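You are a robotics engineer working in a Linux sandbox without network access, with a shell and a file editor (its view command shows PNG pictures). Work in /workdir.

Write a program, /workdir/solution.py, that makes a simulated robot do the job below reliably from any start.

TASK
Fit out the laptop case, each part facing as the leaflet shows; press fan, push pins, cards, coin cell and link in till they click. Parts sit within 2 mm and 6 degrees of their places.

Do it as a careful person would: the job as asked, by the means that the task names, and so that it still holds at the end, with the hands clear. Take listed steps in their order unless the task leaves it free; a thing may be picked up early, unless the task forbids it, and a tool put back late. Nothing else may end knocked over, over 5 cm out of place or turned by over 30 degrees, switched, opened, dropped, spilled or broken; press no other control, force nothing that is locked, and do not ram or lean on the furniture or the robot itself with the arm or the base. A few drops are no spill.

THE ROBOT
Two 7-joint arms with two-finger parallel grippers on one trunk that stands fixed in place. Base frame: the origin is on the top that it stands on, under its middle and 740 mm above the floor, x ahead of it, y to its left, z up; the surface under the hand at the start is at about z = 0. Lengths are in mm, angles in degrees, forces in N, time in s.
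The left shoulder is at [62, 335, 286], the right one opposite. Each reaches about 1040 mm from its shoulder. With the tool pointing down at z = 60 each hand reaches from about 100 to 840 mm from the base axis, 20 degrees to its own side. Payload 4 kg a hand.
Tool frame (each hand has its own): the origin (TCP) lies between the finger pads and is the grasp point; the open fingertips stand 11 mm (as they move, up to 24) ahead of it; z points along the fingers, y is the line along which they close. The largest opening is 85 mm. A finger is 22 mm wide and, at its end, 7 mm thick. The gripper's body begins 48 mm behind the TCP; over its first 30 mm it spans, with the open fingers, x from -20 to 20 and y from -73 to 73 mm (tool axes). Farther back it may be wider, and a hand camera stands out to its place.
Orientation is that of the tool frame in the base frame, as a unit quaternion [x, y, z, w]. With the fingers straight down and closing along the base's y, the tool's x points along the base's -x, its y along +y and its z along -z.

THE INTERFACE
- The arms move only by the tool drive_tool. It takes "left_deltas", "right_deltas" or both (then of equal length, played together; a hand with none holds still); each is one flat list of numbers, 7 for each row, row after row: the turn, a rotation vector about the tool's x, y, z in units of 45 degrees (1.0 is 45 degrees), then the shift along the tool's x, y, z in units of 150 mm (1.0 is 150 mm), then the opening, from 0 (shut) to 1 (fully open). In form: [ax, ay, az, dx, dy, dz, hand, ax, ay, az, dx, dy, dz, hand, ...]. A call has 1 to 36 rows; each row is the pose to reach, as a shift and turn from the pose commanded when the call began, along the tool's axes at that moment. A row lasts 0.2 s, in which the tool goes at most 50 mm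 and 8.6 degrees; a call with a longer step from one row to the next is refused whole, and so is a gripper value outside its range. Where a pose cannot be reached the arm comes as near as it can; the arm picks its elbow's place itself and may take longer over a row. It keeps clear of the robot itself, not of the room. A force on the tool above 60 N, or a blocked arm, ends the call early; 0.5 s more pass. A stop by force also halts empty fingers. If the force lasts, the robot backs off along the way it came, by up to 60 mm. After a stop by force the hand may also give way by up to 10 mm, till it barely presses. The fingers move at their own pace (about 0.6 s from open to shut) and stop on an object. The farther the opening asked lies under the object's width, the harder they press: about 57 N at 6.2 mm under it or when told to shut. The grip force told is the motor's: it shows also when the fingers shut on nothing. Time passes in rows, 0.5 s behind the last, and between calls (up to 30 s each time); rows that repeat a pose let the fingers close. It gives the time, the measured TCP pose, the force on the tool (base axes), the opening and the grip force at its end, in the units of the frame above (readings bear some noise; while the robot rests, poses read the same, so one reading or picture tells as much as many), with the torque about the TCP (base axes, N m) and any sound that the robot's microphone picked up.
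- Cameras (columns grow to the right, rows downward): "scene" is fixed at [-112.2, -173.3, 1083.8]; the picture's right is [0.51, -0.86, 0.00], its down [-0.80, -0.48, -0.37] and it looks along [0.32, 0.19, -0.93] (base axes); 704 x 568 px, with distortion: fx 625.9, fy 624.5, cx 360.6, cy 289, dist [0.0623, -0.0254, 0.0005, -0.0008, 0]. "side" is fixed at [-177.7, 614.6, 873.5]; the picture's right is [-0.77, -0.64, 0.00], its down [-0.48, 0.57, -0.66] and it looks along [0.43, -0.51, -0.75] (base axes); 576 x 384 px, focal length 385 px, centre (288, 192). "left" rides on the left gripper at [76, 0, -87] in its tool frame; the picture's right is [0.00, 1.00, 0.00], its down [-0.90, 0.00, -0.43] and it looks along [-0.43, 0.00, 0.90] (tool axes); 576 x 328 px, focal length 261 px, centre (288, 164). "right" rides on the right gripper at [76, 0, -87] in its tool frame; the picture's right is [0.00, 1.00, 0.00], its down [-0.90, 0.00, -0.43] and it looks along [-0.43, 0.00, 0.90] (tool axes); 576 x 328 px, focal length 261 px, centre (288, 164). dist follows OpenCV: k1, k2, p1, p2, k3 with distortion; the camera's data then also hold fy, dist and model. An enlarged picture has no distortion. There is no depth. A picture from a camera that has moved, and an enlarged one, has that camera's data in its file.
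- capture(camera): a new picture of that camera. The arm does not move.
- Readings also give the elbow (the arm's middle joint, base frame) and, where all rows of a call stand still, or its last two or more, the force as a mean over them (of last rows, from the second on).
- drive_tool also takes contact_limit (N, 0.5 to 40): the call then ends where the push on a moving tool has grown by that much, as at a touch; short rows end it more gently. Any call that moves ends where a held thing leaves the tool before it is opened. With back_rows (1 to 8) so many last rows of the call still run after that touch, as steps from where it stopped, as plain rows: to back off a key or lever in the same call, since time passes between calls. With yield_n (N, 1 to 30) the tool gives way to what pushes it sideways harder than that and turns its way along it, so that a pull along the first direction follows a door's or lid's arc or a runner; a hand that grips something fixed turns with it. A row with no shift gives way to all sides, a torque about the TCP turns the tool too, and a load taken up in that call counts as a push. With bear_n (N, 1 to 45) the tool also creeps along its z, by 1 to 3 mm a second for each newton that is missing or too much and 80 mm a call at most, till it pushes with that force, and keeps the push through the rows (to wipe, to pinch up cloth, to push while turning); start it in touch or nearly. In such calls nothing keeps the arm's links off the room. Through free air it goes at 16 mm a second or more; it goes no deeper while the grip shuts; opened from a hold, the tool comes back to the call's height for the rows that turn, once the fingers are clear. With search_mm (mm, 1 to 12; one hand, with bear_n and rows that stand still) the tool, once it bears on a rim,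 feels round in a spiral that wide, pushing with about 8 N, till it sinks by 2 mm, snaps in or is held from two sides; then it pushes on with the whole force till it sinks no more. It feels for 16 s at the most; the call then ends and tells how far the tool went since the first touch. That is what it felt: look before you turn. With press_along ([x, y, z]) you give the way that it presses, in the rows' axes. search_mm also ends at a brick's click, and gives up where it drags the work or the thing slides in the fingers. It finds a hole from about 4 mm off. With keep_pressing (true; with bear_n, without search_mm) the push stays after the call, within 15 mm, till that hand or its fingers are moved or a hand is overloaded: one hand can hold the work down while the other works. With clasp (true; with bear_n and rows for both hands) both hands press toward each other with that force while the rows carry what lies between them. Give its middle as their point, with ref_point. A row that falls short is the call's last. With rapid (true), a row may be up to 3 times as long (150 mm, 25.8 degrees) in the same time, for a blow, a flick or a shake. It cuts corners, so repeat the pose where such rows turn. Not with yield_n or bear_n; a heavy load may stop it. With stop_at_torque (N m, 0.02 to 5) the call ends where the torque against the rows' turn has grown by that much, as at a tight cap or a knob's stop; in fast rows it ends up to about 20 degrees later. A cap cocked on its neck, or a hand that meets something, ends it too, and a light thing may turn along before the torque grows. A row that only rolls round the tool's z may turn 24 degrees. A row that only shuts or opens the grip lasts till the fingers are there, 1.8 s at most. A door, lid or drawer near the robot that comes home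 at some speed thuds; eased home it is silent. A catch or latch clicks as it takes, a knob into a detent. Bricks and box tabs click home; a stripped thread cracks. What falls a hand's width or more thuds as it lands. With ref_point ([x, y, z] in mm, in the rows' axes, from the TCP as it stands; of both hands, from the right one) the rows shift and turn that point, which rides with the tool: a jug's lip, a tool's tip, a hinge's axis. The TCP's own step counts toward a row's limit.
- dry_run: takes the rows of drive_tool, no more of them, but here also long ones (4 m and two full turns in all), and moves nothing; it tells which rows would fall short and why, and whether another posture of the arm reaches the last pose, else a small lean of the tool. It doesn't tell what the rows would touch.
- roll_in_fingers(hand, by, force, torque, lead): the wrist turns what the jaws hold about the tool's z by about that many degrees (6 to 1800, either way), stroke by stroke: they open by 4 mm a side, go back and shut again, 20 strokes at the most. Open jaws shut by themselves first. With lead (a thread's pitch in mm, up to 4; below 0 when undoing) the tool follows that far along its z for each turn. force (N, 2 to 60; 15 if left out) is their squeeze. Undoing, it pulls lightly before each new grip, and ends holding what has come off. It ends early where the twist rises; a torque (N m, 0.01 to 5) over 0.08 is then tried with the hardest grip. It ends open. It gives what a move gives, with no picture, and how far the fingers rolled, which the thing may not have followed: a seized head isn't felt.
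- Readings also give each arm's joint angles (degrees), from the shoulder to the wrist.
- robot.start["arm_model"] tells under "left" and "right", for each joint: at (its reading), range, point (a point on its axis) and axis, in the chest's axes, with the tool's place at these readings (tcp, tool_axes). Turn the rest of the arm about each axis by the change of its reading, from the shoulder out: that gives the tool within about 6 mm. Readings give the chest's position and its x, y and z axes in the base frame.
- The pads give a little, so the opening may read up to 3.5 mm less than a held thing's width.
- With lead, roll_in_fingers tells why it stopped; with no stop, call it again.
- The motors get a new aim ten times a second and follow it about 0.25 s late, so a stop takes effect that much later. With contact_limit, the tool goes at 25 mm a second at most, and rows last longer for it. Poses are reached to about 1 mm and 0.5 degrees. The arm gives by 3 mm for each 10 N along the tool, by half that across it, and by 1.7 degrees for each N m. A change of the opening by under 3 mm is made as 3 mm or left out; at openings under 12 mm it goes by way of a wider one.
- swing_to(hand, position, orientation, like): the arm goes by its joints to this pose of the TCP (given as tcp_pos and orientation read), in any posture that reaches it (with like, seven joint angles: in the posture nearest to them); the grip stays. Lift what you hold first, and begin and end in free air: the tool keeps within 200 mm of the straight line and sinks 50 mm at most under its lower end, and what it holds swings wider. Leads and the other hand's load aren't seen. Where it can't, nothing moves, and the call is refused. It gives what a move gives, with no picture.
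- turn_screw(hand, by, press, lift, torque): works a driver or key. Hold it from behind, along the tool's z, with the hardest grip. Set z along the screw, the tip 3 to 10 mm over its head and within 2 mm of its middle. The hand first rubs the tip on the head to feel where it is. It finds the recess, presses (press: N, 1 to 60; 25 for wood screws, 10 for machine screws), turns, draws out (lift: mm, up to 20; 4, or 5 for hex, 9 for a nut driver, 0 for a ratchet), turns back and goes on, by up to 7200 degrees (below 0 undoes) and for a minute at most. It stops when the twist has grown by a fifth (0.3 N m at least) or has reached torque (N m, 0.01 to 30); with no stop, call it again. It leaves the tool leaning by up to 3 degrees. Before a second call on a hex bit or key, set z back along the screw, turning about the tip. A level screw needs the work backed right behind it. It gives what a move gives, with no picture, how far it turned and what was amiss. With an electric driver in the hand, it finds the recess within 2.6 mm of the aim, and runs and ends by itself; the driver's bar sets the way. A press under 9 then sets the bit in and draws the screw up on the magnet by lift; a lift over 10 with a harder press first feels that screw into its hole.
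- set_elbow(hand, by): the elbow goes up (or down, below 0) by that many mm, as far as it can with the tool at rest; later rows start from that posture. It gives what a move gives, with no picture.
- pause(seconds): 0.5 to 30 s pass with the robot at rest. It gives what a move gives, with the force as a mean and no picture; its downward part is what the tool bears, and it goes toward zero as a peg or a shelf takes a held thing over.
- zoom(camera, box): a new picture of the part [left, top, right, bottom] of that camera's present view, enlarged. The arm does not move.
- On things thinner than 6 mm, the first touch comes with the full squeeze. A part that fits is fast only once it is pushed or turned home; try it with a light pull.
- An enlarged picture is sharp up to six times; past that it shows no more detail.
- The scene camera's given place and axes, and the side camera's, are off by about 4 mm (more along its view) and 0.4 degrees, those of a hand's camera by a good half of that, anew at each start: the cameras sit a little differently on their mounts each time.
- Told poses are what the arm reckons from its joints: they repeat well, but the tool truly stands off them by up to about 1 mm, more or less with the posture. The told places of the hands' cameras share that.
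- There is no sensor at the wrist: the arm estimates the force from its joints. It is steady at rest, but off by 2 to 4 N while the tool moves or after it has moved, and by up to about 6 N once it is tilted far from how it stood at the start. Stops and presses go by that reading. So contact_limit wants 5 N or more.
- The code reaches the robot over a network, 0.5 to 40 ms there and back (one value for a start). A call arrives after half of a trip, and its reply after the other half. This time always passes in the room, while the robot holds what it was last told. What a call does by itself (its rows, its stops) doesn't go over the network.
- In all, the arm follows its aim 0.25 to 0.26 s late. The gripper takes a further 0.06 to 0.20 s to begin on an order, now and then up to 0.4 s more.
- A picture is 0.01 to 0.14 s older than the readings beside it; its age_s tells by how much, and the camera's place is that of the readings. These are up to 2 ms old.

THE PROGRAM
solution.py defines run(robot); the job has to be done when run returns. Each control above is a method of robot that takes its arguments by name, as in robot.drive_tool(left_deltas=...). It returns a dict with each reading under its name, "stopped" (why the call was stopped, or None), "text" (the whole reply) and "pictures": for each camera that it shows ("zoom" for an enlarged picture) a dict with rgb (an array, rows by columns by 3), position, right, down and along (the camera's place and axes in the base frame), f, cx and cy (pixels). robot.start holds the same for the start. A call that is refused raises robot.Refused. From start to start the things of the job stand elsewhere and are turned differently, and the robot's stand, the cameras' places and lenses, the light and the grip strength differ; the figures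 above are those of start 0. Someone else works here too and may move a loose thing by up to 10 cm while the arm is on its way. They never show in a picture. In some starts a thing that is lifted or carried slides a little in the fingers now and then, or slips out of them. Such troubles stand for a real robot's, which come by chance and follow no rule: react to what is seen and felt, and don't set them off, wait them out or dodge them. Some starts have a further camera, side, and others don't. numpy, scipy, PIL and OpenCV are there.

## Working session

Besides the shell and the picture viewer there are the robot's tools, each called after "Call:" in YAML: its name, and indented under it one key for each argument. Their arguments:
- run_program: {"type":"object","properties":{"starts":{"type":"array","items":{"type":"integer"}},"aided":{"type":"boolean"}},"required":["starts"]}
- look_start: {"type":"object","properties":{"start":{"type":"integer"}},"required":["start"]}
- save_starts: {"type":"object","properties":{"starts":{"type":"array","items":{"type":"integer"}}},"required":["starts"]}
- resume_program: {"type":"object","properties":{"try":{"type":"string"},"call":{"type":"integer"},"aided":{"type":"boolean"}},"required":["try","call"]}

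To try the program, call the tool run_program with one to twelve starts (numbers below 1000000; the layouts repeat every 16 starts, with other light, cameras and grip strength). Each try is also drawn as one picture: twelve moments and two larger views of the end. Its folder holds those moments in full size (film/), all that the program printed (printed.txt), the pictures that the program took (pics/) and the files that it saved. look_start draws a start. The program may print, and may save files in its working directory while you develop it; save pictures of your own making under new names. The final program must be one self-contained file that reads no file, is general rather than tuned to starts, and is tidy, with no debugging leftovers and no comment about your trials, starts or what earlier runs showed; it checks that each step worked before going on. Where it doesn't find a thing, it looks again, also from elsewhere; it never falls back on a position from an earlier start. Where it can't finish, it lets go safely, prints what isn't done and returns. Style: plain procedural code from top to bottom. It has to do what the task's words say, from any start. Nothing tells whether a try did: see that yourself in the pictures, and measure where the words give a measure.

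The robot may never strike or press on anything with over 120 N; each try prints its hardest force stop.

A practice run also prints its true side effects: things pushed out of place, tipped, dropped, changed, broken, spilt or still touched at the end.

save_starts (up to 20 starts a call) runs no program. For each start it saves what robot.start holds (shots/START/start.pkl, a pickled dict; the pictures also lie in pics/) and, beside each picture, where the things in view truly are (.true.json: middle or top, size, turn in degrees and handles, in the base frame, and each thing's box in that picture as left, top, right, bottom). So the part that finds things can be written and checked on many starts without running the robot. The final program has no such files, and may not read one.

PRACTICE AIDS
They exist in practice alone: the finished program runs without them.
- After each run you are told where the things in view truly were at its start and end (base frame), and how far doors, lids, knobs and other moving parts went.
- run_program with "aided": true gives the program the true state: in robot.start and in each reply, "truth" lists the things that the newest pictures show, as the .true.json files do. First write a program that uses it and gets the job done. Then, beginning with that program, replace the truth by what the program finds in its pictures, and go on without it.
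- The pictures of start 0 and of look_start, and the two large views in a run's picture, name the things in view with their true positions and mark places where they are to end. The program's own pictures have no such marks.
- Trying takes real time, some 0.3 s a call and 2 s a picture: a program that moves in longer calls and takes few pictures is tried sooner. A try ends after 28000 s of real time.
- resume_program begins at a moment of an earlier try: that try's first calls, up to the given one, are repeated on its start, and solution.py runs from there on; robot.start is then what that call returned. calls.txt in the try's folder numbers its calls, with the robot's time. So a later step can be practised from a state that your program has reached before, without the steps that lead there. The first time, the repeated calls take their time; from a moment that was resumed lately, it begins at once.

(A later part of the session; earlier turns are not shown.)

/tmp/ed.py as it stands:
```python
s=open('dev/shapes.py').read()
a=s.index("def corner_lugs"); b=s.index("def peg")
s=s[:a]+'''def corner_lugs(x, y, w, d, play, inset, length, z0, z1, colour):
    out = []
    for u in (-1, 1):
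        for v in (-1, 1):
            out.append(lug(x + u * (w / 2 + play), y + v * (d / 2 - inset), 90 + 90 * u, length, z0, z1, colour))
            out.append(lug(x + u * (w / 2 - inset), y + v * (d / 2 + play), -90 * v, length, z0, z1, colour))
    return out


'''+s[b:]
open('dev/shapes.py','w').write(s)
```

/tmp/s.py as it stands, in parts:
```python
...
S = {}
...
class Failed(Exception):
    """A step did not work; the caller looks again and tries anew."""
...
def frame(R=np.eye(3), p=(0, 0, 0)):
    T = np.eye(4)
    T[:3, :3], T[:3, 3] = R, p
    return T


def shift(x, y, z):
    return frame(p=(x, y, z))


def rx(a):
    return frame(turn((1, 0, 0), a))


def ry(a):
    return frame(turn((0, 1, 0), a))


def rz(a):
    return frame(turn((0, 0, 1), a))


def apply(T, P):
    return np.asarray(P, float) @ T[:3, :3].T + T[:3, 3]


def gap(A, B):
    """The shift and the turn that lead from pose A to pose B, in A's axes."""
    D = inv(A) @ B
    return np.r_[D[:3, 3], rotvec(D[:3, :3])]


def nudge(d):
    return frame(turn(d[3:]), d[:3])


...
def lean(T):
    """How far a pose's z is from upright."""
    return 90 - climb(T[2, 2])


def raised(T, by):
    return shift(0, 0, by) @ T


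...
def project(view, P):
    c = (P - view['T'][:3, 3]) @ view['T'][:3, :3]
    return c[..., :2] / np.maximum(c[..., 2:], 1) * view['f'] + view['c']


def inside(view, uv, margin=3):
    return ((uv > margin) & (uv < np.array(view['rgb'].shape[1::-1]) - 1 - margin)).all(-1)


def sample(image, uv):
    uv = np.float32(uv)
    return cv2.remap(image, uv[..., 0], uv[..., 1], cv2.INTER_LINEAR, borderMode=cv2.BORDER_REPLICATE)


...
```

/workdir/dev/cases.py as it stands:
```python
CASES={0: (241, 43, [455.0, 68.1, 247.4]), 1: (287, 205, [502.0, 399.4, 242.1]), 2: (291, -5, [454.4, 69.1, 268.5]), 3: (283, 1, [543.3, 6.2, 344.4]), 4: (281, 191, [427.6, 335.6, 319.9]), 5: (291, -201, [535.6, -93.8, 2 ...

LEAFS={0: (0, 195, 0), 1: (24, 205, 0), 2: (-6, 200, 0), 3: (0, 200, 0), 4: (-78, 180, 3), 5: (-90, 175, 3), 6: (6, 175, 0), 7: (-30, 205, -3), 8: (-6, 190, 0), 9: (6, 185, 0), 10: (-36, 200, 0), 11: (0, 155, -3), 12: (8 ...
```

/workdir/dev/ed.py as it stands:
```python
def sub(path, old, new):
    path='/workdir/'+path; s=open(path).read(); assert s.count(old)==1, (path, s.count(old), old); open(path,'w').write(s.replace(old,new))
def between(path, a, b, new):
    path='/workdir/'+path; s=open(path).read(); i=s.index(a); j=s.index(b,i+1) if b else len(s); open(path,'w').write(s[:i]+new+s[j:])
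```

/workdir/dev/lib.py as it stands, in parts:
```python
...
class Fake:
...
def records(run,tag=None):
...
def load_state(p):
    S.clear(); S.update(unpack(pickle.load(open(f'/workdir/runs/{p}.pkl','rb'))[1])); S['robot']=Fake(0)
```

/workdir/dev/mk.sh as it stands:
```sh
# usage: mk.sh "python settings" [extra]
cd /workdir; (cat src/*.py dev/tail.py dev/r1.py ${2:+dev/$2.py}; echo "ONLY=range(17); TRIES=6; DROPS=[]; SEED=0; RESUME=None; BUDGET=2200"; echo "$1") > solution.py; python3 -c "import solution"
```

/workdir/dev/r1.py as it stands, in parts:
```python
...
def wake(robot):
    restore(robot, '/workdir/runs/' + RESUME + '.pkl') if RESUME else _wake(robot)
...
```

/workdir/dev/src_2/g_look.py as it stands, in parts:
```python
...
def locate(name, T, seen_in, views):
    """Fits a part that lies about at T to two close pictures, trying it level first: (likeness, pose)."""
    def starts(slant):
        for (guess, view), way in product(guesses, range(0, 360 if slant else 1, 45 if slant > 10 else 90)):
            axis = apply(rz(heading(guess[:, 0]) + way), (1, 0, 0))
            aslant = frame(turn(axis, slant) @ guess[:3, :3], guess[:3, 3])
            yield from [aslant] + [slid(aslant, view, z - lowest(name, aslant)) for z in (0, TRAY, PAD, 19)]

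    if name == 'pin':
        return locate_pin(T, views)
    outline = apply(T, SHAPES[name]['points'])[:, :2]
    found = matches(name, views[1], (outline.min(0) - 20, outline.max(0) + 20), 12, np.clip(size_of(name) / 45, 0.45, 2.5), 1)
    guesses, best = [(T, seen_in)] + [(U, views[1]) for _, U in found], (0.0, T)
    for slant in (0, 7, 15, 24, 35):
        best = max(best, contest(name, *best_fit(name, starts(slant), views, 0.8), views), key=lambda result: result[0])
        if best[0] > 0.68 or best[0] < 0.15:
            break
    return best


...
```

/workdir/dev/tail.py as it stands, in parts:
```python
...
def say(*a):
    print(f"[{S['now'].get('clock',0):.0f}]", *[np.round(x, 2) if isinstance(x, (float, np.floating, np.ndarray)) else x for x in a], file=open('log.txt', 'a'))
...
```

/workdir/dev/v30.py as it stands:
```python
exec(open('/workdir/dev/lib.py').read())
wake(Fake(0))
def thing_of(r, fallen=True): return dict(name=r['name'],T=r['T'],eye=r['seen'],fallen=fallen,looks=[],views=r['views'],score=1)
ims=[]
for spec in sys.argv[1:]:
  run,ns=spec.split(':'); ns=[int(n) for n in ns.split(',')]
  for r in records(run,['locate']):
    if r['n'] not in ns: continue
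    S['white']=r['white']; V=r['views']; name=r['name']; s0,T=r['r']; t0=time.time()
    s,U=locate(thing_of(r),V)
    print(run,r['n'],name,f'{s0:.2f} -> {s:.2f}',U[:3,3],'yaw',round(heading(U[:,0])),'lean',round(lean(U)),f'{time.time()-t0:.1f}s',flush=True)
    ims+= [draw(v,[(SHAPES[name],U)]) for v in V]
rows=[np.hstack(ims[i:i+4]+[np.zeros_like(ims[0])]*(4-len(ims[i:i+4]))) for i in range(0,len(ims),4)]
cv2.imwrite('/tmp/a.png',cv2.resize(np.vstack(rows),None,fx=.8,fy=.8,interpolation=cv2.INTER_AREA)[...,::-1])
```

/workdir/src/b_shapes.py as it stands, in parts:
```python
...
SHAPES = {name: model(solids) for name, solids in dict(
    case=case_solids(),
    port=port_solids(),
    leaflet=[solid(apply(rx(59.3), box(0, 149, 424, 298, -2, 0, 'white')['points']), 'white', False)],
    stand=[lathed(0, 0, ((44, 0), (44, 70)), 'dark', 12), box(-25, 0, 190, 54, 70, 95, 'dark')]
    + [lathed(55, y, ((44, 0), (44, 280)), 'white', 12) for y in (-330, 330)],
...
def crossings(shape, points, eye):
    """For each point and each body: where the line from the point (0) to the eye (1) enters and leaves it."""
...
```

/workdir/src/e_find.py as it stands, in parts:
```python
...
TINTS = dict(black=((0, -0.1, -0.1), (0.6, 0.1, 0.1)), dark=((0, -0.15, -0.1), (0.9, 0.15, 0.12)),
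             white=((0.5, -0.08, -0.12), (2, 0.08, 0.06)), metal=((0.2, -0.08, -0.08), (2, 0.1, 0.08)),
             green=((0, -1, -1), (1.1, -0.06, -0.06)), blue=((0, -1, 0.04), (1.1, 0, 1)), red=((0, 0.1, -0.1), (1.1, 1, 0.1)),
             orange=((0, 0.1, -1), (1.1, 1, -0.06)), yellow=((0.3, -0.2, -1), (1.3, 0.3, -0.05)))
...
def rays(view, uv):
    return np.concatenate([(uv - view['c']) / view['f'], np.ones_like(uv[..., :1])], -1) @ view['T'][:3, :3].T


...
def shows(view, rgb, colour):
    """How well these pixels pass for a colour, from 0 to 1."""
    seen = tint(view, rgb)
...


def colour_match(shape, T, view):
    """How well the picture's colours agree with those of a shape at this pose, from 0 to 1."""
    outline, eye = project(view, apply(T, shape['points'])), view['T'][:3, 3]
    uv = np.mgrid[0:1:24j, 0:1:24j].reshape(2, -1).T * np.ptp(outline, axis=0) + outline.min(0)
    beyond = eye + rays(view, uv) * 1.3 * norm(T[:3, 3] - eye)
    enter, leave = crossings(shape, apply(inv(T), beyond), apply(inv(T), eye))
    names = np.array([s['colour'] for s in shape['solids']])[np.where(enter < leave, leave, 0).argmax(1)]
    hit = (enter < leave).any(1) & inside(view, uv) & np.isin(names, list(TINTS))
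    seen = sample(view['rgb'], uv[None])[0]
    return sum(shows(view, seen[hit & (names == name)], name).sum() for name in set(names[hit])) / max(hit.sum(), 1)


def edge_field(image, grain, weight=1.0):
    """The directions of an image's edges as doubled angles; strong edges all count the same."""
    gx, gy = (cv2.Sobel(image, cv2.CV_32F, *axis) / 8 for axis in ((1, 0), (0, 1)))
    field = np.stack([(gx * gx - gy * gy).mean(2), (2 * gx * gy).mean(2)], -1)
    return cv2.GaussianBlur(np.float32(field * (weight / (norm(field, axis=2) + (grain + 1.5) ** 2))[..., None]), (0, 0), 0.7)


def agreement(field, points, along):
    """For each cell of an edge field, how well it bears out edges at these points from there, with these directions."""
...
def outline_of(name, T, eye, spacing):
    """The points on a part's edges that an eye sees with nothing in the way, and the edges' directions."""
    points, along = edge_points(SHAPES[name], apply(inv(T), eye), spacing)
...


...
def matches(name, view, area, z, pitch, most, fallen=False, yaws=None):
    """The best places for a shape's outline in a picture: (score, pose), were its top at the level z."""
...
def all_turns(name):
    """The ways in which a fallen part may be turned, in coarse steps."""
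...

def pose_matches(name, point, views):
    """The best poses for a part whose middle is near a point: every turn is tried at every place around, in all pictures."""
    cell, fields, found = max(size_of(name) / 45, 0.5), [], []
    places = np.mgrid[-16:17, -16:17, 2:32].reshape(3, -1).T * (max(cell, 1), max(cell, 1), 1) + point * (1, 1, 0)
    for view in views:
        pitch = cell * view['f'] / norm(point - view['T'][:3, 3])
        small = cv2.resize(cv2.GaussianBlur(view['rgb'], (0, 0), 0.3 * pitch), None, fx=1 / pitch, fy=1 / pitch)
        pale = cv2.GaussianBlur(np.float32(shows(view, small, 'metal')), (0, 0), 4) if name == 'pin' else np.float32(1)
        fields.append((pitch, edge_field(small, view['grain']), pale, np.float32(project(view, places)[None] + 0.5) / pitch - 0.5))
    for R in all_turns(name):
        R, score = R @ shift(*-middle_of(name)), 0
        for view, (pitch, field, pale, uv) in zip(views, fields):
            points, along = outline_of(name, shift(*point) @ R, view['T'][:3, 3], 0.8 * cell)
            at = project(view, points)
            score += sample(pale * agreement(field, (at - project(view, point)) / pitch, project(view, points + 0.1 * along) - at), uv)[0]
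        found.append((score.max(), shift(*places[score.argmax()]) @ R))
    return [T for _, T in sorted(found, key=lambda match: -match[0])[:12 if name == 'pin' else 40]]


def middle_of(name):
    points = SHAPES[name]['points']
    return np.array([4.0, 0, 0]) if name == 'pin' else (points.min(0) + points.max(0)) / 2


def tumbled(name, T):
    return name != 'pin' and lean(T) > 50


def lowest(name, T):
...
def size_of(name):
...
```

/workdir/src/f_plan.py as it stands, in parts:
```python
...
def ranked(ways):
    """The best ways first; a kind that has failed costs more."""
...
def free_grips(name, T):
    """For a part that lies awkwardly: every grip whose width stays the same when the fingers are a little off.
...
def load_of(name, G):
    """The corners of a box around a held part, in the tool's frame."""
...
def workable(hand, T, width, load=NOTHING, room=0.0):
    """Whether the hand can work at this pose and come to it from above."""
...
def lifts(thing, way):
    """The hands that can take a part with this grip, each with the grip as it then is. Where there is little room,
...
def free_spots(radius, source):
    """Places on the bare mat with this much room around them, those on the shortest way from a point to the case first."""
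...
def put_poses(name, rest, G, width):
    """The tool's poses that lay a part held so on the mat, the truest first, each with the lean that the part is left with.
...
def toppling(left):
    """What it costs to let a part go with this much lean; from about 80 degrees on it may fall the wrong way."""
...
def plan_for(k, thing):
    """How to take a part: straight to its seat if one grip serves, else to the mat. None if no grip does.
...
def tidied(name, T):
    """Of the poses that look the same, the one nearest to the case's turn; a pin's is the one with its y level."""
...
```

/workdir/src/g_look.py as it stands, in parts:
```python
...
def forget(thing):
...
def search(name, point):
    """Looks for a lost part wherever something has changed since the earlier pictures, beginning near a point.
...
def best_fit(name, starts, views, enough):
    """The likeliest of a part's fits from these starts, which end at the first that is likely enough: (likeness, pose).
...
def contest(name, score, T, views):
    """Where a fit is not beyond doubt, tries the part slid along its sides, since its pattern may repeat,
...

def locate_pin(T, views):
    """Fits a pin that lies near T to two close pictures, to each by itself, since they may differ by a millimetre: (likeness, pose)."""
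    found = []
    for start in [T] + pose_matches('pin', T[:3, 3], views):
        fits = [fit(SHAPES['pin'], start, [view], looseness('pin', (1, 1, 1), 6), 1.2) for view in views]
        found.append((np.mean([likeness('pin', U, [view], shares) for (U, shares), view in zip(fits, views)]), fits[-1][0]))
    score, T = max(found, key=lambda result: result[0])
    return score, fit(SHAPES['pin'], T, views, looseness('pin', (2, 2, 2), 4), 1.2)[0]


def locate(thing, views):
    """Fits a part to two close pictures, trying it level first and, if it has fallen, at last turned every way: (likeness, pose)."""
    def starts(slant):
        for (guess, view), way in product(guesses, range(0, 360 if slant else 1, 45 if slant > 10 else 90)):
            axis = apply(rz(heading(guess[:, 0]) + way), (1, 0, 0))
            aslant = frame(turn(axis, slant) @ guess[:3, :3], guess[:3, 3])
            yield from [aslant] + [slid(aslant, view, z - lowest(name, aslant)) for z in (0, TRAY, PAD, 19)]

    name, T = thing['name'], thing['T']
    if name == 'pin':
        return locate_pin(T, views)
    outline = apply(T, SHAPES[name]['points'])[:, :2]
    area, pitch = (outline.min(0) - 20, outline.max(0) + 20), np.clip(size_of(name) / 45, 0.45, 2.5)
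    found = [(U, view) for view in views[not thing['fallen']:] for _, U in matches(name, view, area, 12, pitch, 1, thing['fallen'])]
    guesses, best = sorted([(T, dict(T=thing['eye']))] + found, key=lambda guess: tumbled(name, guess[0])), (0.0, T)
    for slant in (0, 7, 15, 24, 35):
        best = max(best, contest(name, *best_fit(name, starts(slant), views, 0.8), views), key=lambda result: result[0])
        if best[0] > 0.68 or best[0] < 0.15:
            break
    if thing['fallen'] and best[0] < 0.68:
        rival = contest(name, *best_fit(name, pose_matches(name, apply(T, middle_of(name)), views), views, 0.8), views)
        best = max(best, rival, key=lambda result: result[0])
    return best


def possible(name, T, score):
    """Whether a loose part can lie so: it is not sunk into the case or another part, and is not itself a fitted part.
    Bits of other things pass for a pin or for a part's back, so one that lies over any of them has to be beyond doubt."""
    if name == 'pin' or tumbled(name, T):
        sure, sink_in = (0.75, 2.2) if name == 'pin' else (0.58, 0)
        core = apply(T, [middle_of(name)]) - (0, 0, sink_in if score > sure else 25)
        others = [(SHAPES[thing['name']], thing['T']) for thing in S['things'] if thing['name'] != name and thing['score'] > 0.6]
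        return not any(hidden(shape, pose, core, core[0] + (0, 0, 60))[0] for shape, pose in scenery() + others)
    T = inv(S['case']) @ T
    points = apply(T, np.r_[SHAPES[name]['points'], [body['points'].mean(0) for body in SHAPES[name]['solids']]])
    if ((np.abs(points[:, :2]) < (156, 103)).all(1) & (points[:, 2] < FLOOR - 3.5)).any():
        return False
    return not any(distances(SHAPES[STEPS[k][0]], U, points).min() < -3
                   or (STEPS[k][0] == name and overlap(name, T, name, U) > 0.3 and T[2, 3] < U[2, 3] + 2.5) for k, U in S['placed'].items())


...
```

View /tmp/a.png

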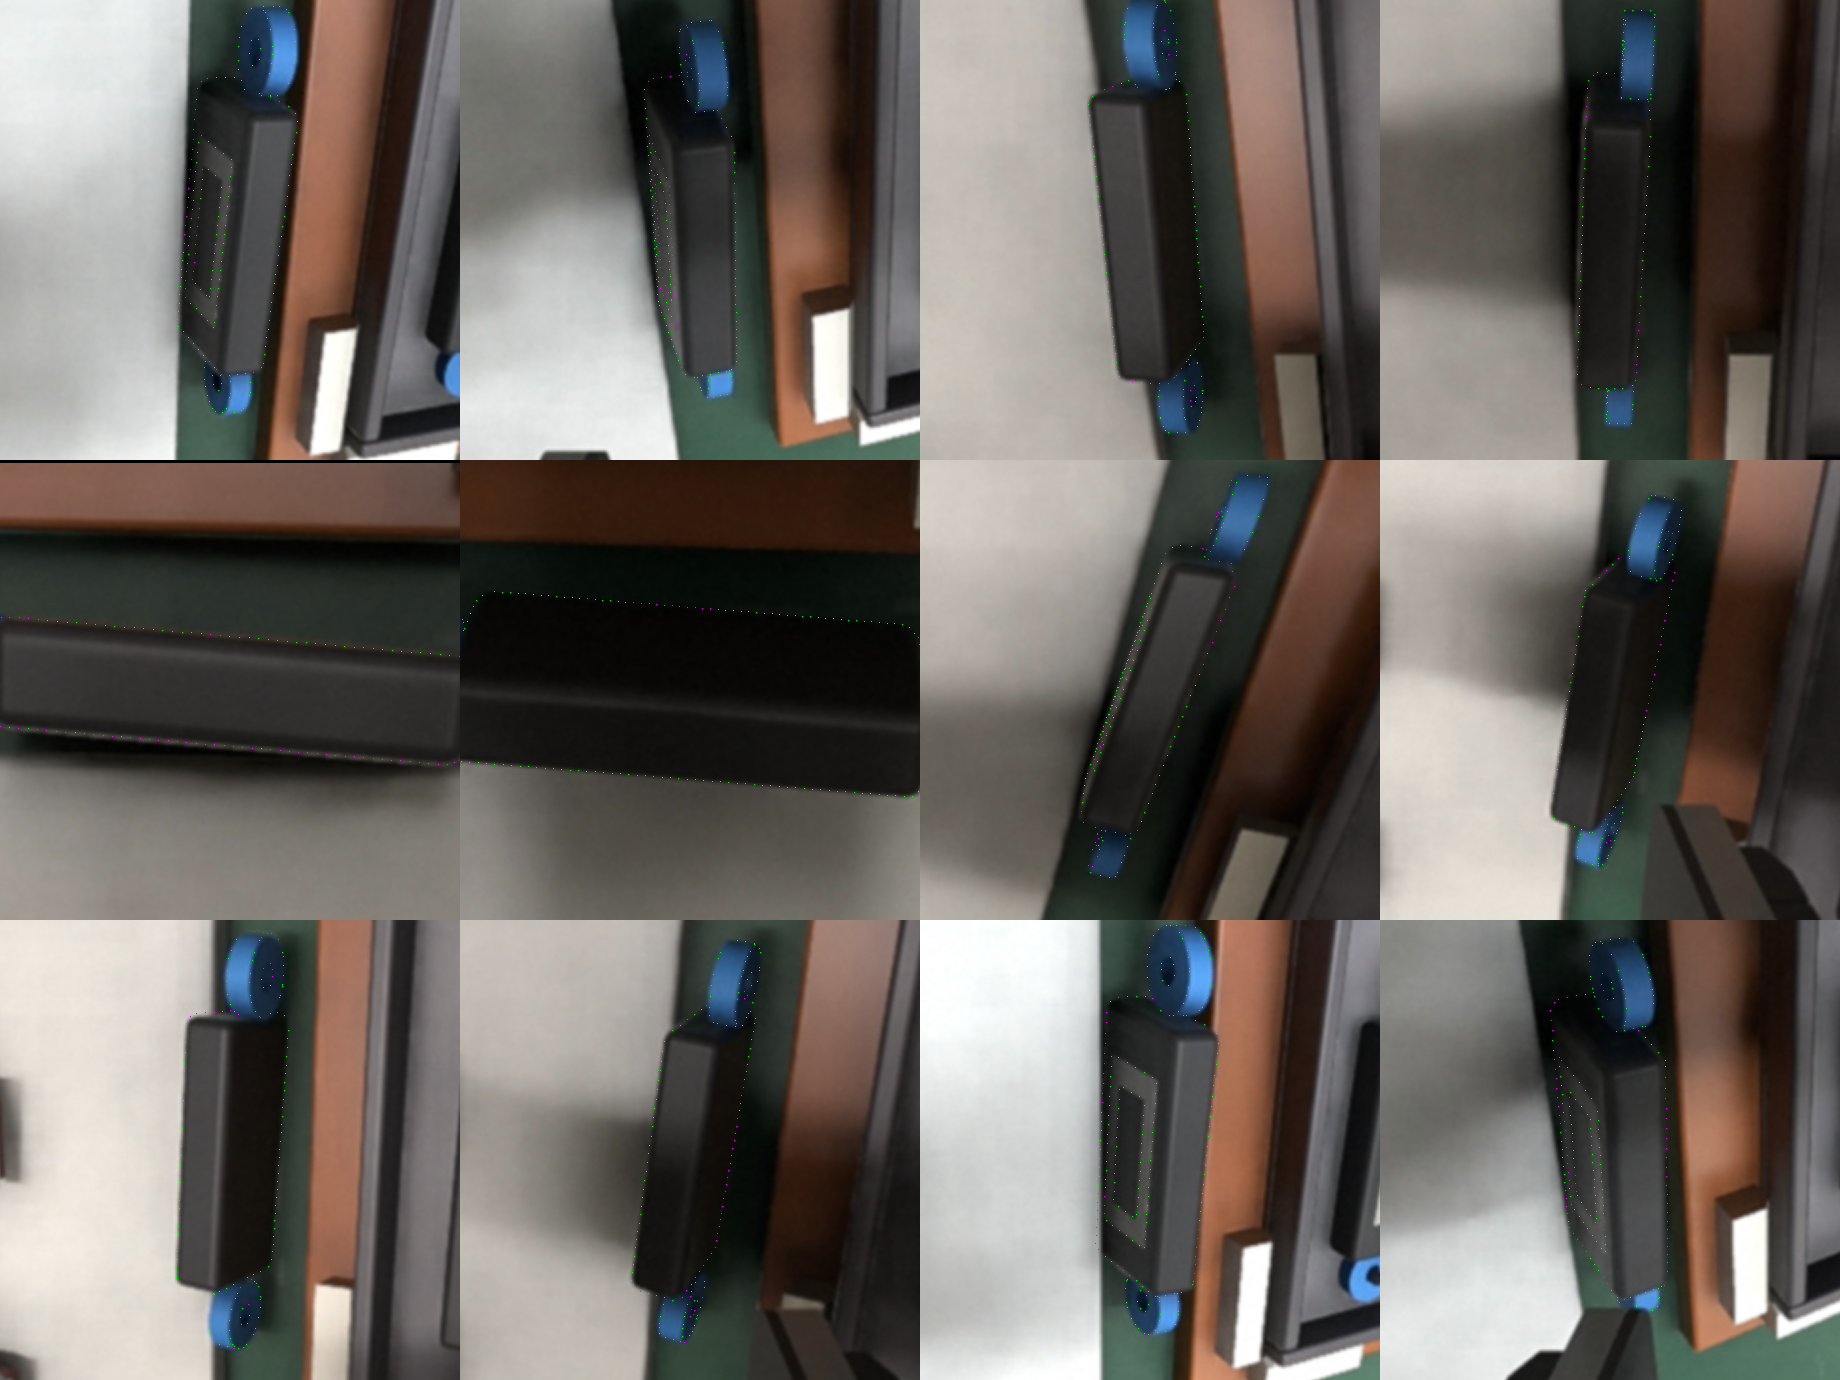

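```bash
cd /workdir; cat > /tmp/t.py <<'E'
exec(open('/workdir/dev/lib.py').read())
wake(Fake(0)); ims=[]
def pm(name, point, views, turns, cellf=45, blur=0):
    cell, fields, found = max(size_of(name) / cellf, 0.5), [], []
    places = np.mgrid[-16:17, -16:17, 2:32].reshape(3, -1).T * (max(cell, 1), max(cell, 1), 1) + point * (1, 1, 0)
    for view in views:
        pitch = cell * view['f'] / norm(point - view['T'][:3, 3])
        small = cv2.resize(cv2.GaussianBlur(view['rgb'], (0, 0), 0.3 * pitch), None, fx=1 / pitch, fy=1 / pitch)
        fields.append((pitch, edge_field(small, view['grain']), np.float32(project(view, places)[None] + 0.5) / pitch - 0.5))
    for R in turns:
        R, score = R @ shift(*-middle_of(name)), 0
        for view, (pitch, field, uv) in zip(views, fields):
            points, along = outline_of(name, shift(*point) @ R, view['T'][:3, 3], 0.8 * cell)
            at = project(view, points)
            score += sample(agreement(field, (at - project(view, point)) / pitch, project(view, points + 0.1 * along) - at), uv)[0]
        found.append((score.max(), shift(*places[score.argmax()]) @ R))
    return sorted(found, key=lambda match: -match[0])
print(len(all_turns('speaker')), 33*33*30)
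for r in records('040_start7',['locate']):
    if r['n'] not in (23,31,37,49,71,77): continue
    S['white']=r['white']; V=r['views']; name='speaker'
    U=best_fit(name,[shift(224,287,11)@rz(y)@ry(90)@shift(*-middle_of(name)) for y in (-93,87)],V,1)[1]
    p=apply(r['T'],middle_of(name))
    t0=time.time(); F=pm(name,p,V,all_turns(name)); t=time.time()-t0
    d=[(i,round(float(s),2),min(norm(gap(U@rz(a),T)[3:]) for a in (0,180)).round(),(apply(T,middle_of(name))-apply(U,middle_of(name))).round()) for i,(s,T) in enumerate(F)]
    e=pm(name,p,V,[frame(U[:3,:3])])[0]
    print(r['n'],round(t),'top',d[0],d[39][1],'exact',round(e[0],2),(apply(e[1],middle_of(name))-apply(U,middle_of(name))).round(),[x for x in d if x[2]<12][:3])
E
python3 /tmp/t.py
```

```text
720 32670
23 3 top (0, 1.36, np.float64(23.0), array([ 10., -28.,  -1.])) 0.85 exact 1.1 [-1.  1. -2.] [(7, 1.09, np.float64(3.0), array([-3., -1., -3.])), (15, 1.02, np.float64(9.0), array([-13., -16.,   6.]))]
31 3 top (0, 1.11, np.float64(3.0), array([ 21., -23.,  10.])) 0.75 exact 1.17 [ 19. -19. -10.] [(0, 1.11, np.float64(3.0), array([ 21., -23.,  10.])), (4, 1.05, np.float64(9.0), array([ 22., -25.,  11.]))]
37 2 top (0, 1.13, np.float64(3.0), array([-0., -8., 17.])) 0.7 exact 1.05 [-0. -8. 16.] [(0, 1.13, np.float64(3.0), array([-0., -8., 17.])), (10, 0.85, np.float64(9.0), array([21., -3., -1.]))]
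49 3 top (0, 0.91, np.float64(23.0), array([18.,  2., -1.])) 0.67 exact 0.92 [ 0.  0. -2.] [(4, 0.86, np.float64(9.0), array([-20., -18.,  -9.])), (6, 0.8, np.float64(3.0), array([17., -9.,  3.]))]
71 3 top (0, 1.14, np.float64(21.0), array([ 10., -16., -11.])) 0.75 exact 0.95 [ 12. -19. -11.] [(10, 0.93, np.float64(4.0), array([ 10., -19., -11.])), (21, 0.83, np.float64(9.0), array([ 13., -19., -11.]))]
77 3 top (0, 1.28, np.float64(24.0), array([ 17., -20.,  11.])) 0.98 exact 0.96 [-1. -1. -2.] [(32, 1.03, np.float64(4.0), array([-1., -1., -2.])), (46, 0.92, np.float64(9.0), array([  0., -11.,  15.]))]
```

```bash
cd /workdir; cat > /tmp/e.py <<'E'
exec(open('/workdir/dev/ed.py').read())
between('src/e_find.py','def colour_match(','def edge_field(','''def colours_at(shape, T, view, uv):
    """The colours that a shape at this pose has at these pixels; 'none' beside it."""
    eye = view['T'][:3, 3]
    enter, leave = crossings(shape, apply(inv(T), eye + rays(view, uv) * 1.3 * norm(T[:3, 3] - eye)), apply(inv(T), eye))
    names = np.array([s['colour'] for s in shape['solids']])[np.where(enter < leave, leave, 0).argmax(1)]
    return np.where((enter < leave).any(1), names, 'none')


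def colour_match(shape, T, view):
    """How well the picture's colours agree with those of a shape at this pose, from 0 to 1."""
    outline = project(view, apply(T, shape['points']))
    uv = np.mgrid[0:1:24j, 0:1:24j].reshape(2, -1).T * np.ptp(outline, axis=0) + outline.min(0)
    names, seen = colours_at(shape, T, view, uv), sample(view['rgb'], uv[None])[0]
    hit = inside(view, uv) & np.isin(names, list(TINTS))
    return sum(shows(view, seen[hit & (names == name)], name).sum() for name in set(names[hit])) / max(hit.sum(), 1)


''')
between('src/e_find.py','def pose_matches(','def middle_of(','''def pose_matches(name, point, views):
    """The best poses for a part whose middle is near a point: every turn is tried at every place around, in all pictures.
    Its edges have to show there, and the colour of each of its bodies."""
    shape, cell, fields, found = SHAPES[name], max(size_of(name) / 45, 0.5), [], []
    places = np.mgrid[-16:17, -16:17, 2:32].reshape(3, -1).T * (max(cell, 1), max(cell, 1), 1) + point * (1, 1, 0)
    for view in views:
        pitch = cell * view['f'] / norm(point - view['T'][:3, 3])
        small = cv2.resize(cv2.GaussianBlur(view['rgb'], (0, 0), 0.3 * pitch), None, fx=1 / pitch, fy=1 / pitch)
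        tints = {colour: cv2.GaussianBlur(np.float32(shows(view, small, colour)), (0, 0), 4 if name == 'pin' else 1) for colour in TINTS}
        fields.append((pitch, edge_field(small, view['grain']), tints, np.float32(project(view, places)[None] + 0.5) / pitch - 0.5))
    for R in all_turns(name):
        T, score = shift(*point) @ R @ shift(*-middle_of(name)), 0
        for view, (pitch, field, tints, uv) in zip(views, fields):
            points, along = outline_of(name, T, view['T'][:3, 3], 0.8 * cell)
            middle, at, bodies = (project(view, P) for P in (point, points, apply(T, middles(shape))))
            tinted = [sample(tints[colour], uv + np.float32(body - middle) / pitch)[0]
                      for body, colour in zip(bodies, colours_at(shape, T, view, bodies)) if colour in tints]
            edged = agreement(field, (at - middle) / pitch, project(view, points + 0.1 * along) - at)
            score += sample(edged, uv)[0] * sum(tinted) / max(len(tinted), 1)
        found.append((score.max(), shift(*places[score.argmax()] - point) @ T))
    return [T for _, T in sorted(found, key=lambda match: -match[0])[:12 if name == 'pin' else 40]]


def middles(shape):
    return np.array([body['points'].mean(0) for body in shape['solids']])


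''')
sub('src/g_look.py',"np.r_[SHAPES[name]['points'], [body['points'].mean(0) for body in SHAPES[name]['solids']]]","np.r_[SHAPES[name]['points'], middles(SHAPES[name])]")
sub('src/g_look.py',"""    area, pitch = (outline.min(0) - 20, outline.max(0) + 20), np.clip(size_of(name) / 45, 0.45, 2.5)
    found = [(U, view) for view in views[not thing['fallen']:] for _, U in matches(name, view, area, 12, pitch, 1, thing['fallen'])]
    guesses, best = sorted([(T, dict(T=thing['eye']))] + found, key=lambda guess: tumbled(name, guess[0])), (0.0, T)
""","""    found = matches(name, views[1], (outline.min(0) - 20, outline.max(0) + 20), 12, np.clip(size_of(name) / 45, 0.45, 2.5), 1)
    guesses, best = [(T, dict(T=thing['eye']))] + [(U, views[1]) for _, U in found], (0.0, T)
""")
E
python3 /tmp/e.py; python3 dev/v30.py 040_start203:21,29,35,27,23 040_start7:23,31,37,45,49,71,77,27,29
```

```text
040_start203 21 speaker 0.30 -> 0.57 [172.45 257.5    8.99] yaw 88 lean 179 17.9s
040_start203 23 speaker 0.37 -> 0.37 [286.92  39.    10.3 ] yaw 1 lean 36 26.7s
040_start203 27 speaker 0.48 -> 0.39 [412.64 499.07  27.51] yaw 10 lean 98 25.5s
040_start203 29 speaker 0.32 -> 0.61 [172.52 257.44   8.83] yaw 88 lean 178 17.4s
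040_start203 35 speaker 0.35 -> 0.73 [173.84 258.43   9.85] yaw -92 lean 179 17.6s
040_start7 23 speaker 0.24 -> 0.42 [230.77 259.7   23.05] yaw 96 lean 66 16.6s
040_start7 27 speaker 0.26 -> 0.28 [403.14 483.08  27.77] yaw -1 lean 36 27.5s
040_start7 29 speaker 0.30 -> 0.31 [409.83 343.1    8.98] yaw 1 lean 34 27.4s
040_start7 31 speaker 0.22 -> 0.70 [222.89 281.93  11.59] yaw -66 lean 89 18.5s
040_start7 37 speaker 0.36 -> 0.45 [223.66 284.33   7.97] yaw 5 lean 90 27.7s
040_start7 45 speaker 0.28 -> 0.52 [223.43 283.17  11.14] yaw -111 lean 87 17.8s
040_start7 49 speaker 0.13 -> 0.39 [220.24 283.74   4.31] yaw 2 lean 90 8.5s
040_start7 71 speaker 0.25 -> 0.67 [223.64 281.22  13.08] yaw -100 lean 89 15.7s
040_start7 77 speaker 0.11 -> 0.48 [223.35 282.94  10.88] yaw -101 lean 87 7.6s
```

```bash
cd /workdir; cat > /tmp/e.py <<'E'
exec(open('/workdir/dev/ed.py').read())
sub('src/g_look.py','''def locate_pin(''','''def jogged(name, score, T, views):
    """Tries a fallen part a little aside, askew and turned over, until nothing is likelier: (likeness, pose)."""
    middle = shift(*middle_of(name))
    jogs = [nudge(step * by) for step in np.diag((3, 3, 3, 12, 12, 12)) for by in (-2, -1, 1, 2)] + [rx(180), ry(180), rz(180)]
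    rival = best_fit(name, [T @ middle @ jog @ inv(middle) for jog in jogs], views, 0.8)
    return jogged(name, *rival, views) if rival[0] > score + 0.02 else (score, T)


def locate_pin(''')
sub('src/g_look.py',"""        rival = contest(name, *best_fit(name, pose_matches(name, apply(T, middle_of(name)), views), views, 0.8), views)
        best = max(best, rival, key=lambda result: result[0])
""","""        rivals = [best_fit(name, [start], views, 1) for start in pose_matches(name, apply(T, middle_of(name)), views)]
        rivals = [best] + sorted(rivals, key=lambda result: -result[0])[:4]
        best = contest(name, *max((jogged(name, *rival, views) for rival in rivals), key=lambda result: result[0]), views)
""")
E
python3 /tmp/e.py; python3 dev/v30.py 040_start203:21,29,35,27,23 040_start7:23,31,37,45,49,71,77,27,29
```

```text
040_start203 21 speaker 0.30 -> 0.59 [172.43 257.49   8.94] yaw -92 lean 179 22.2s
040_start203 23 speaker 0.37 -> 0.47 [280.98  12.42  37.84] yaw 90 lean 82 35.7s
040_start203 27 speaker 0.48 -> 0.45 [404.61 502.39  26.24] yaw 9 lean 122 33.9s
040_start203 29 speaker 0.32 -> 0.61 [172.56 257.42   8.96] yaw 88 lean 179 19.6s
040_start203 35 speaker 0.35 -> 0.73 [173.84 258.43   9.85] yaw -92 lean 179 20.0s
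040_start7 23 speaker 0.24 -> 0.65 [223.31 282.28  10.76] yaw -86 lean 90 20.3s
040_start7 27 speaker 0.26 -> 0.47 [416.19 447.84  17.54] yaw -180 lean 118 38.9s
040_start7 29 speaker 0.30 -> 0.41 [407.71 359.93  28.44] yaw 2 lean 123 32.3s
040_start7 31 speaker 0.22 -> 0.71 [222.91 281.93  11.57] yaw -60 lean 89 20.9s
040_start7 37 speaker 0.36 -> 0.78 [223.72 282.33  11.84] yaw -97 lean 89 34.2s
040_start7 45 speaker 0.28 -> 0.67 [223.01 282.61  10.97] yaw 78 lean 90 18.8s
040_start7 49 speaker 0.13 -> 0.60 [223.23 281.57  11.52] yaw -79 lean 89 11.7s
040_start7 71 speaker 0.25 -> 0.67 [223.64 281.22  13.08] yaw -100 lean 89 19.2s
040_start7 77 speaker 0.11 -> 0.61 [223.21 282.71  11.05] yaw -98 lean 89 13.2s
```

```bash
cd /workdir; cat > dev/v28.py <<'E'
exec(open('/workdir/dev/lib.py').read())
wake(Fake(0)); pins=sys.argv[1]=='pin'; N=0
for run in sys.argv[2:]:
  for r in records(run,['locate']):
    S['white']=r['white']; V=r['views']; name=r['name']; s0,T=r['r']
    if (name=='pin')!=pins or (not pins and not 0.5<s0<0.68): continue
    s,U=locate(dict(name=name,T=r['T'],eye=r['seen'],fallen=True),V); N+=1
    d=np.r_[U[:3,3]-T[:3,3], np.degrees(np.arccos(np.clip(U[:3,0 if pins else 2]@T[:3,0 if pins else 2],-1,1)))]
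    if abs(s-s0)>.04 or norm(d/(1,1,1,4))>1.5: print(run,r['n'],name,f'{s0:.2f} -> {s:.2f}',d,flush=True)
print(N)
E
(timeout 560 python3 dev/v28.py pin 040_start6 040_start16 040_start29 038_start120 038_start61 034_start26 034_start32 034_start34 > /tmp/p1.txt 2>&1 &
timeout 560 python3 dev/v28.py other 040_start6 040_start16 040_start29 038_start120 038_start61 034_start26 034_start32 034_start34 > /tmp/p2.txt 2>&1; wait); cat /tmp/p1.txt /tmp/p2.txt
```

```text
040_start6 122 pin 0.53 -> 0.55 [-1.99  0.07 -5.   81.57]
Traceback (most recent call last):
  File "/workdir/dev/v28.py", line 4, in <module>
    for r in records(run,['locate']):
             ~~~~~~~^^^^^^^^^^^^^^^^
  File "<string>", line 58, in records
FileNotFoundError: [Errno 2] No such file or directory: '/workdir/runs/034_start26/log.pkl'
040_start6 54 hinge 0.66 -> 0.68 [ 8.03 -0.3   4.47 50.03]
Traceback (most recent call last):
  File "/workdir/dev/v28.py", line 4, in <module>
    for r in records(run,['locate']):
             ~~~~~~~^^^^^^^^^^^^^^^^
  File "<string>", line 58, in records
FileNotFoundError: [Errno 2] No such file or directory: '/workdir/runs/034_start26/log.pkl'
```

```bash
cd /workdir; ls runs/*/log.pkl | tr '\n' ' '; grep -n -A6 -E "locate (54 hinge|122 pin)" runs/040_start6/log.txt | cut -c1-170; python3 dev/v30.py 040_start6:54,122
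```

```text
runs/005_start0/log.pkl runs/006_start0/log.pkl runs/006_start1/log.pkl runs/006_start5/log.pkl runs/007_start0/log.pkl runs/010_start0/log.pkl runs/010_start10/log.pkl runs/010_start2/log.pkl runs/010_start3/log.pkl runs/010_start4/log.pkl runs/015_start3/log.pkl runs/021_start17/log.pkl runs/021_start19/log.pkl runs/023_start18/log.pkl runs/026_start18/log.pkl runs/031_start28/log.pkl runs/036_start104/log.pkl runs/037_start104/log.pkl runs/038_start120/log.pkl runs/038_start61/log.pkl runs/040_start16/log.pkl runs/040_start202/log.pkl runs/040_start203/log.pkl runs/040_start29/log.pkl runs/040_start6/log.pkl runs/040_start7/log.pkl 110:[770] locate 54 hinge 0.66 [184.2 411.3  14.3] yaw -93 lean 1.6 moved 2 TRUE(189,411,18 yaw -94 tilt 0 z[13, 22])
111-[770] PLAN left tilt 22 cost 15.89 (0, 0, True) rise 0.0 spread 8.0 ('stage', array([110., 148.]))
112-[791] lower short -0.14 lat [ 0.09 -0.11] F [-1.8, 3.5, 2.7] False
113-[793] picked 40.0 16.5
114-[802] lower short 0.05 lat [-0.02  0.17] F [-0.4, 2.8, 3.7] False
115-[812] refused left [-33.1  -1.4  11.2 109.  -10.6  78.7  -5.3] -> [-90. -16.   0.  92.   0. 104.   0.] [284. 470. 309.] [ 60. 520. 456.] other [-28.7 -15.8   1.1  92.
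116-[826] locate 56 hinge 0.79 [112.4 148.4   1.5] yaw -91 lean 1.4 moved 2 TRUE(116,148,5 yaw -91 tilt 0 z[0, 9])
--
239:[1462] locate 122 pin 0.53 [376.  207.9  15.6] yaw 98 lean 3.8 moved 15 TRUE(399,-84,6 yaw -178 tilt 90 z[-1, 13])
240-[1462] failed impossible
241-[1485] locate 124 pin 0.96 [398.4 -85.3   6.6] yaw 91 lean 0.8 moved 8 TRUE(399,-84,6 yaw -178 tilt 90 z[-1, 13])
242-[1485] PLAN left tilt 0 cost 10.98 ('head', -7) rise 0.0 spread 8.0 ('stage', array([ 180., -116.]))
243-[1489] lower short -0.36 lat [-0.16 -0.45] F [0.1, 0.9, 1.1] False
244-[1492] picked 10.9 33.5
245-[1501] lower short 0.1 lat [0.24 0.11] F [-0.6, 1.5, 1.5] False
040_start6 54 hinge 0.66 -> 0.68 [192.26 411.03  18.78] yaw 87 lean 49 28.8s
040_start6 122 pin 0.53 -> 0.55 [374.   208.02  10.63] yaw 180 lean 1 0.6s
```

View /tmp/a.png

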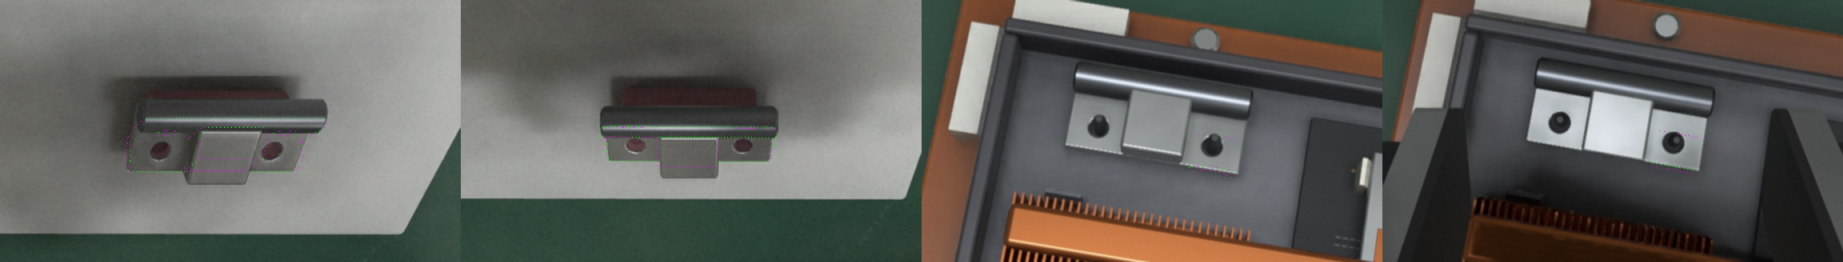

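```bash
cd /workdir; cat > /tmp/e.py <<'E'
exec(open('/workdir/dev/ed.py').read())
sub('src/g_look.py',"""        best = contest(name, *max((jogged(name, *rival, views) for rival in rivals), key=lambda result: result[0]), views)
""","""        rival = max((jogged(name, *rival, views) for rival in rivals), key=lambda result: result[0])
        best = contest(name, *rival, views) if rival[0] > best[0] + 0.1 * (best[0] > 0.5) else best
""")
E
python3 /tmp/e.py
cat > dev/v31.py <<'E'
exec(open('/workdir/dev/lib.py').read())
def desc(p): return None if p is None else {k:(np.round(v,1) if isinstance(v,(float,np.floating)) else v) for k,v in p.items() if k in('hand','cost','kind','rise','spread','left','width','spare','true')}
for spec in sys.argv[1:]:
    run,k,n=spec.split(':'); k=int(k)
    r=[r for r in records(run,['locate']) if r['n']==int(n)][0]
    load_state(f'{run}/state_{k}'); S['placed']=r['placed']; S['things']=[dict(t,fallen=True) for t in r['things'] if t['name']!=r['name']]; S['missed']=[]; S['barred']=[]
    th=dict(name=r['name'],T=r['T'],eye=r['seen'],fallen=True,looks=[],views=r['views'],score=1)
    s,T=locate(th,r['views']); th['T']=tidied(r['name'],T); print(spec,s,possible(r['name'],T,s),T[:3,3],round(lean(T)))
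    t0=time.time(); G=list(free_grips(r['name'],th['T'])); print(' free',len(G),round(time.time()-t0,1))
    for i in range(3):
        t0=time.time(); p=plan_for(k,th); print('  ',desc(p),p and round(180-lean(th['T']@p['grip'])),p and p.get('rest',np.eye(4))[:2,3],round(time.time()-t0,1),flush=True)
        if p: S['missed'].append(p['kind'])
        else: break
E
python3 dev/v31.py 040_start203:1:21 040_start7:1:23 040_start202:0:7 040_start202:3:70
```

```text
Traceback (most recent call last):
  File "/workdir/dev/v31.py", line 6, in <module>
    load_state(f'{run}/state_{k}'); S['placed']=r['placed']; S['things']=[dict(t,fallen=True) for t in r['things'] if t['name']!=r['name']]; S['missed']=[]; S['barred']=[]
                                                ~^^^^^^^^^^
KeyError: 'placed'
```

```bash
cd /workdir; sed -i "s/S\['placed'\]=r\['placed'\]; S\['things'\]=\[dict(t,fallen=True) for t in r\['things'\] if/S['things']=[dict(t,fallen=True) for t in S['things'] if/" dev/v31.py; python3 dev/v31.py 040_start203:1:21 040_start7:1:23 040_start202:0:7 040_start202:3:70
```

```text
040_start203:1:21 0.5855948461747847 True [172.43 257.49   8.94] 179
 free 458 0.7
   {'cost': np.float64(43.1), 'width': np.float64(21.8), 'spare': np.float64(3.2), 'true': False, 'kind': (7, 0, np.False_), 'hand': 'left', 'rise': np.float64(0.0), 'spread': np.float64(8.0), 'left': np.float64(72.5)} 36 [ 131.96 -191.56] 1.6
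   {'cost': np.float64(38.9), 'width': np.float64(21.8), 'spare': np.float64(3.2), 'true': False, 'kind': (7, -1, np.False_), 'hand': 'left', 'rise': np.float64(0.0), 'spread': np.float64(8.0), 'left': np.float64(66.5)} 36 [ 83.96 576.44] 2.6
   {'cost': np.float64(47.1), 'width': np.float64(21.8), 'spare': np.float64(3.2), 'true': False, 'kind': (7, 0, np.False_), 'hand': 'left', 'rise': np.float64(0.0), 'spread': np.float64(8.0), 'left': np.float64(72.5)} 36 [ 131.96 -191.56] 1.6
040_start7:1:23 0.6490906494666396 True [223.31 282.28  10.76] 90
 free 612 0.5
   {'cost': np.float64(19.8), 'width': np.float64(43.9), 'spare': np.float64(2.4), 'true': False, 'kind': (15, 0, np.False_), 'hand': 'left', 'rise': np.float64(0.0), 'spread': np.float64(8.0), 'left': np.float64(0.0)} 45 [566.34 434.5 ] 1.8
   {'cost': np.float64(18.9), 'width': np.float64(68.3), 'spare': np.float64(3.2), 'true': False, 'kind': (23, 0, np.False_), 'hand': 'right', 'rise': np.float64(3.1), 'spread': np.float64(8.0), 'left': np.float64(29.8)} 0 [254.34 602.5 ] 2.3
   {'cost': np.float64(26.6), 'width': np.float64(9.0), 'spare': np.float64(3.2), 'true': False, 'kind': (3, 0, np.False_), 'hand': 'left', 'rise': np.float64(0.0), 'spread': np.float64(8.0), 'left': np.float64(60.0)} 15 [566.34 434.5 ] 1.7
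040_start202:0:7 0.9330408318281058 True [167.73 340.27  11.67] 0
 free 516 0.1
   {'cost': np.float64(19.6), 'width': np.float64(12.3), 'spare': np.float64(3.2), 'true': False, 'kind': (4, -2, np.False_), 'hand': 'right', 'rise': np.float64(0.0), 'spread': np.float64(8.0), 'left': np.float64(0.0)} 0 [ 37.14 173.13] 4.3
   {'cost': np.float64(23.6), 'width': np.float64(12.3), 'spare': np.float64(3.2), 'true': False, 'kind': (4, -2, np.False_), 'hand': 'right', 'rise': np.float64(0.0), 'spread': np.float64(8.0), 'left': np.float64(0.0)} 0 [ 37.14 173.13] 4.3
   {'cost': np.float64(24.6), 'width': np.float64(43.9), 'spare': np.float64(2.8), 'true': False, 'kind': (15, 0, np.False_), 'hand': 'left', 'rise': np.float64(0.0), 'spread': np.float64(8.0), 'left': np.float64(8.6)} 45 [ 13.14 461.13] 5.6
040_start202:3:70 0.7206675384362518 True [155.48 226.77  12.47] 1
 free 472 0.1
   {'cost': np.float64(16.6), 'width': np.float64(13.8), 'spare': np.float64(3.2), 'true': False, 'kind': (5, 0, np.False_), 'hand': 'right', 'rise': np.float64(0.0), 'spread': np.float64(8.0), 'left': np.float64(0.0)} 15 [ 61.14 173.13] 2.4
   {'cost': np.float64(21.3), 'width': np.float64(39.7), 'spare': np.float64(3.2), 'true': False, 'kind': (13, 0, np.False_), 'hand': 'left', 'rise': np.float64(2.4), 'spread': np.float64(8.0), 'left': np.float64(0.0)} 36 [ 61.14 173.13] 2.5
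   {'cost': np.float64(14.4), 'width': np.float64(13.8), 'spare': np.float64(3.2), 'true': False, 'kind': (5, 1, np.False_), 'hand': 'right', 'rise': np.float64(0.0), 'spread': np.float64(8.0), 'left': np.float64(0.0)} 0 [ 61.14 149.13] 2.7
```

```bash
cd /workdir; cat > dev/r2.py <<'E'
FLIP = {}
_plan_for = plan_for
def plan_for(k, thing):
    S['kk'] = k
    if k not in FLIP: return _plan_for(k, thing)
    name = thing['name']; R = FLIP[k]; rest0 = raised(R, -lowest(name, R)); cands = []
    for way in free_grips(name, thing['T']):
        left = min((l for l, _ in put_poses(name, rest0, way['grip'], way['width'])), default=180)
        cands.append(dict(way, cost=way['cost'] + 2 * toppling(left), left=left))
    ups = list(islice((l for w in ranked(cands) for l in lifts(thing, w)), 6))
    for spot, lift, yaw in product(free_spots(size_of(name) / 2 + 50, thing['T'][:3, 3])[:40], ups, range(0, 360, 45)):
        rest = shift(*spot) @ rz(yaw) @ rest0
        for left, T in islice(put_poses(name, rest, lift['grip'], lift['width']), 1):
            if left < 80 and workable(lift['hand'], T, lift['width'], load_of(name, lift['grip']), 15): return dict(lift, rest=rest, left=left)
    say('DROP cannot flip'); FLIP.pop(k); return _plan_for(k, thing)
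_lay = lay_down
def lay_down(plan):
    _lay(plan)
    if S['kk'] in FLIP:
        FLIP.pop(S['kk']); thing = S['things'][-1]; forget(thing); say('DROP flipped'); search(thing['name'], plan['rest'][:3, 3]); raise Failed('practice flip')
_fail = [0]
_choose = choose
def choose(k):
    t = S['now']['clock']
    if S.setdefault('t0', {}).setdefault(k, t) < t - STEPTIME: raise Failed('step time is up')
    return _choose(k)
_survey = survey
def survey(jitter=0.0):
    if jitter and S['t0'][S['kk']] < S['now']['clock'] - STEPTIME: raise Failed('step time is up')
    return _survey(jitter)
STEPTIME = 450
E
bash dev/mk.sh "TRIES=6; BUDGET=6000; FLIP={0:rx(180),1:ry(90),2:rx(180),3:rx(90),5:rx(180),6:rx(180),10:rx(180),12:rx(180),13:rx(180),14:rx(180),15:rx(180)}" r2
```

```text
(no output)
```

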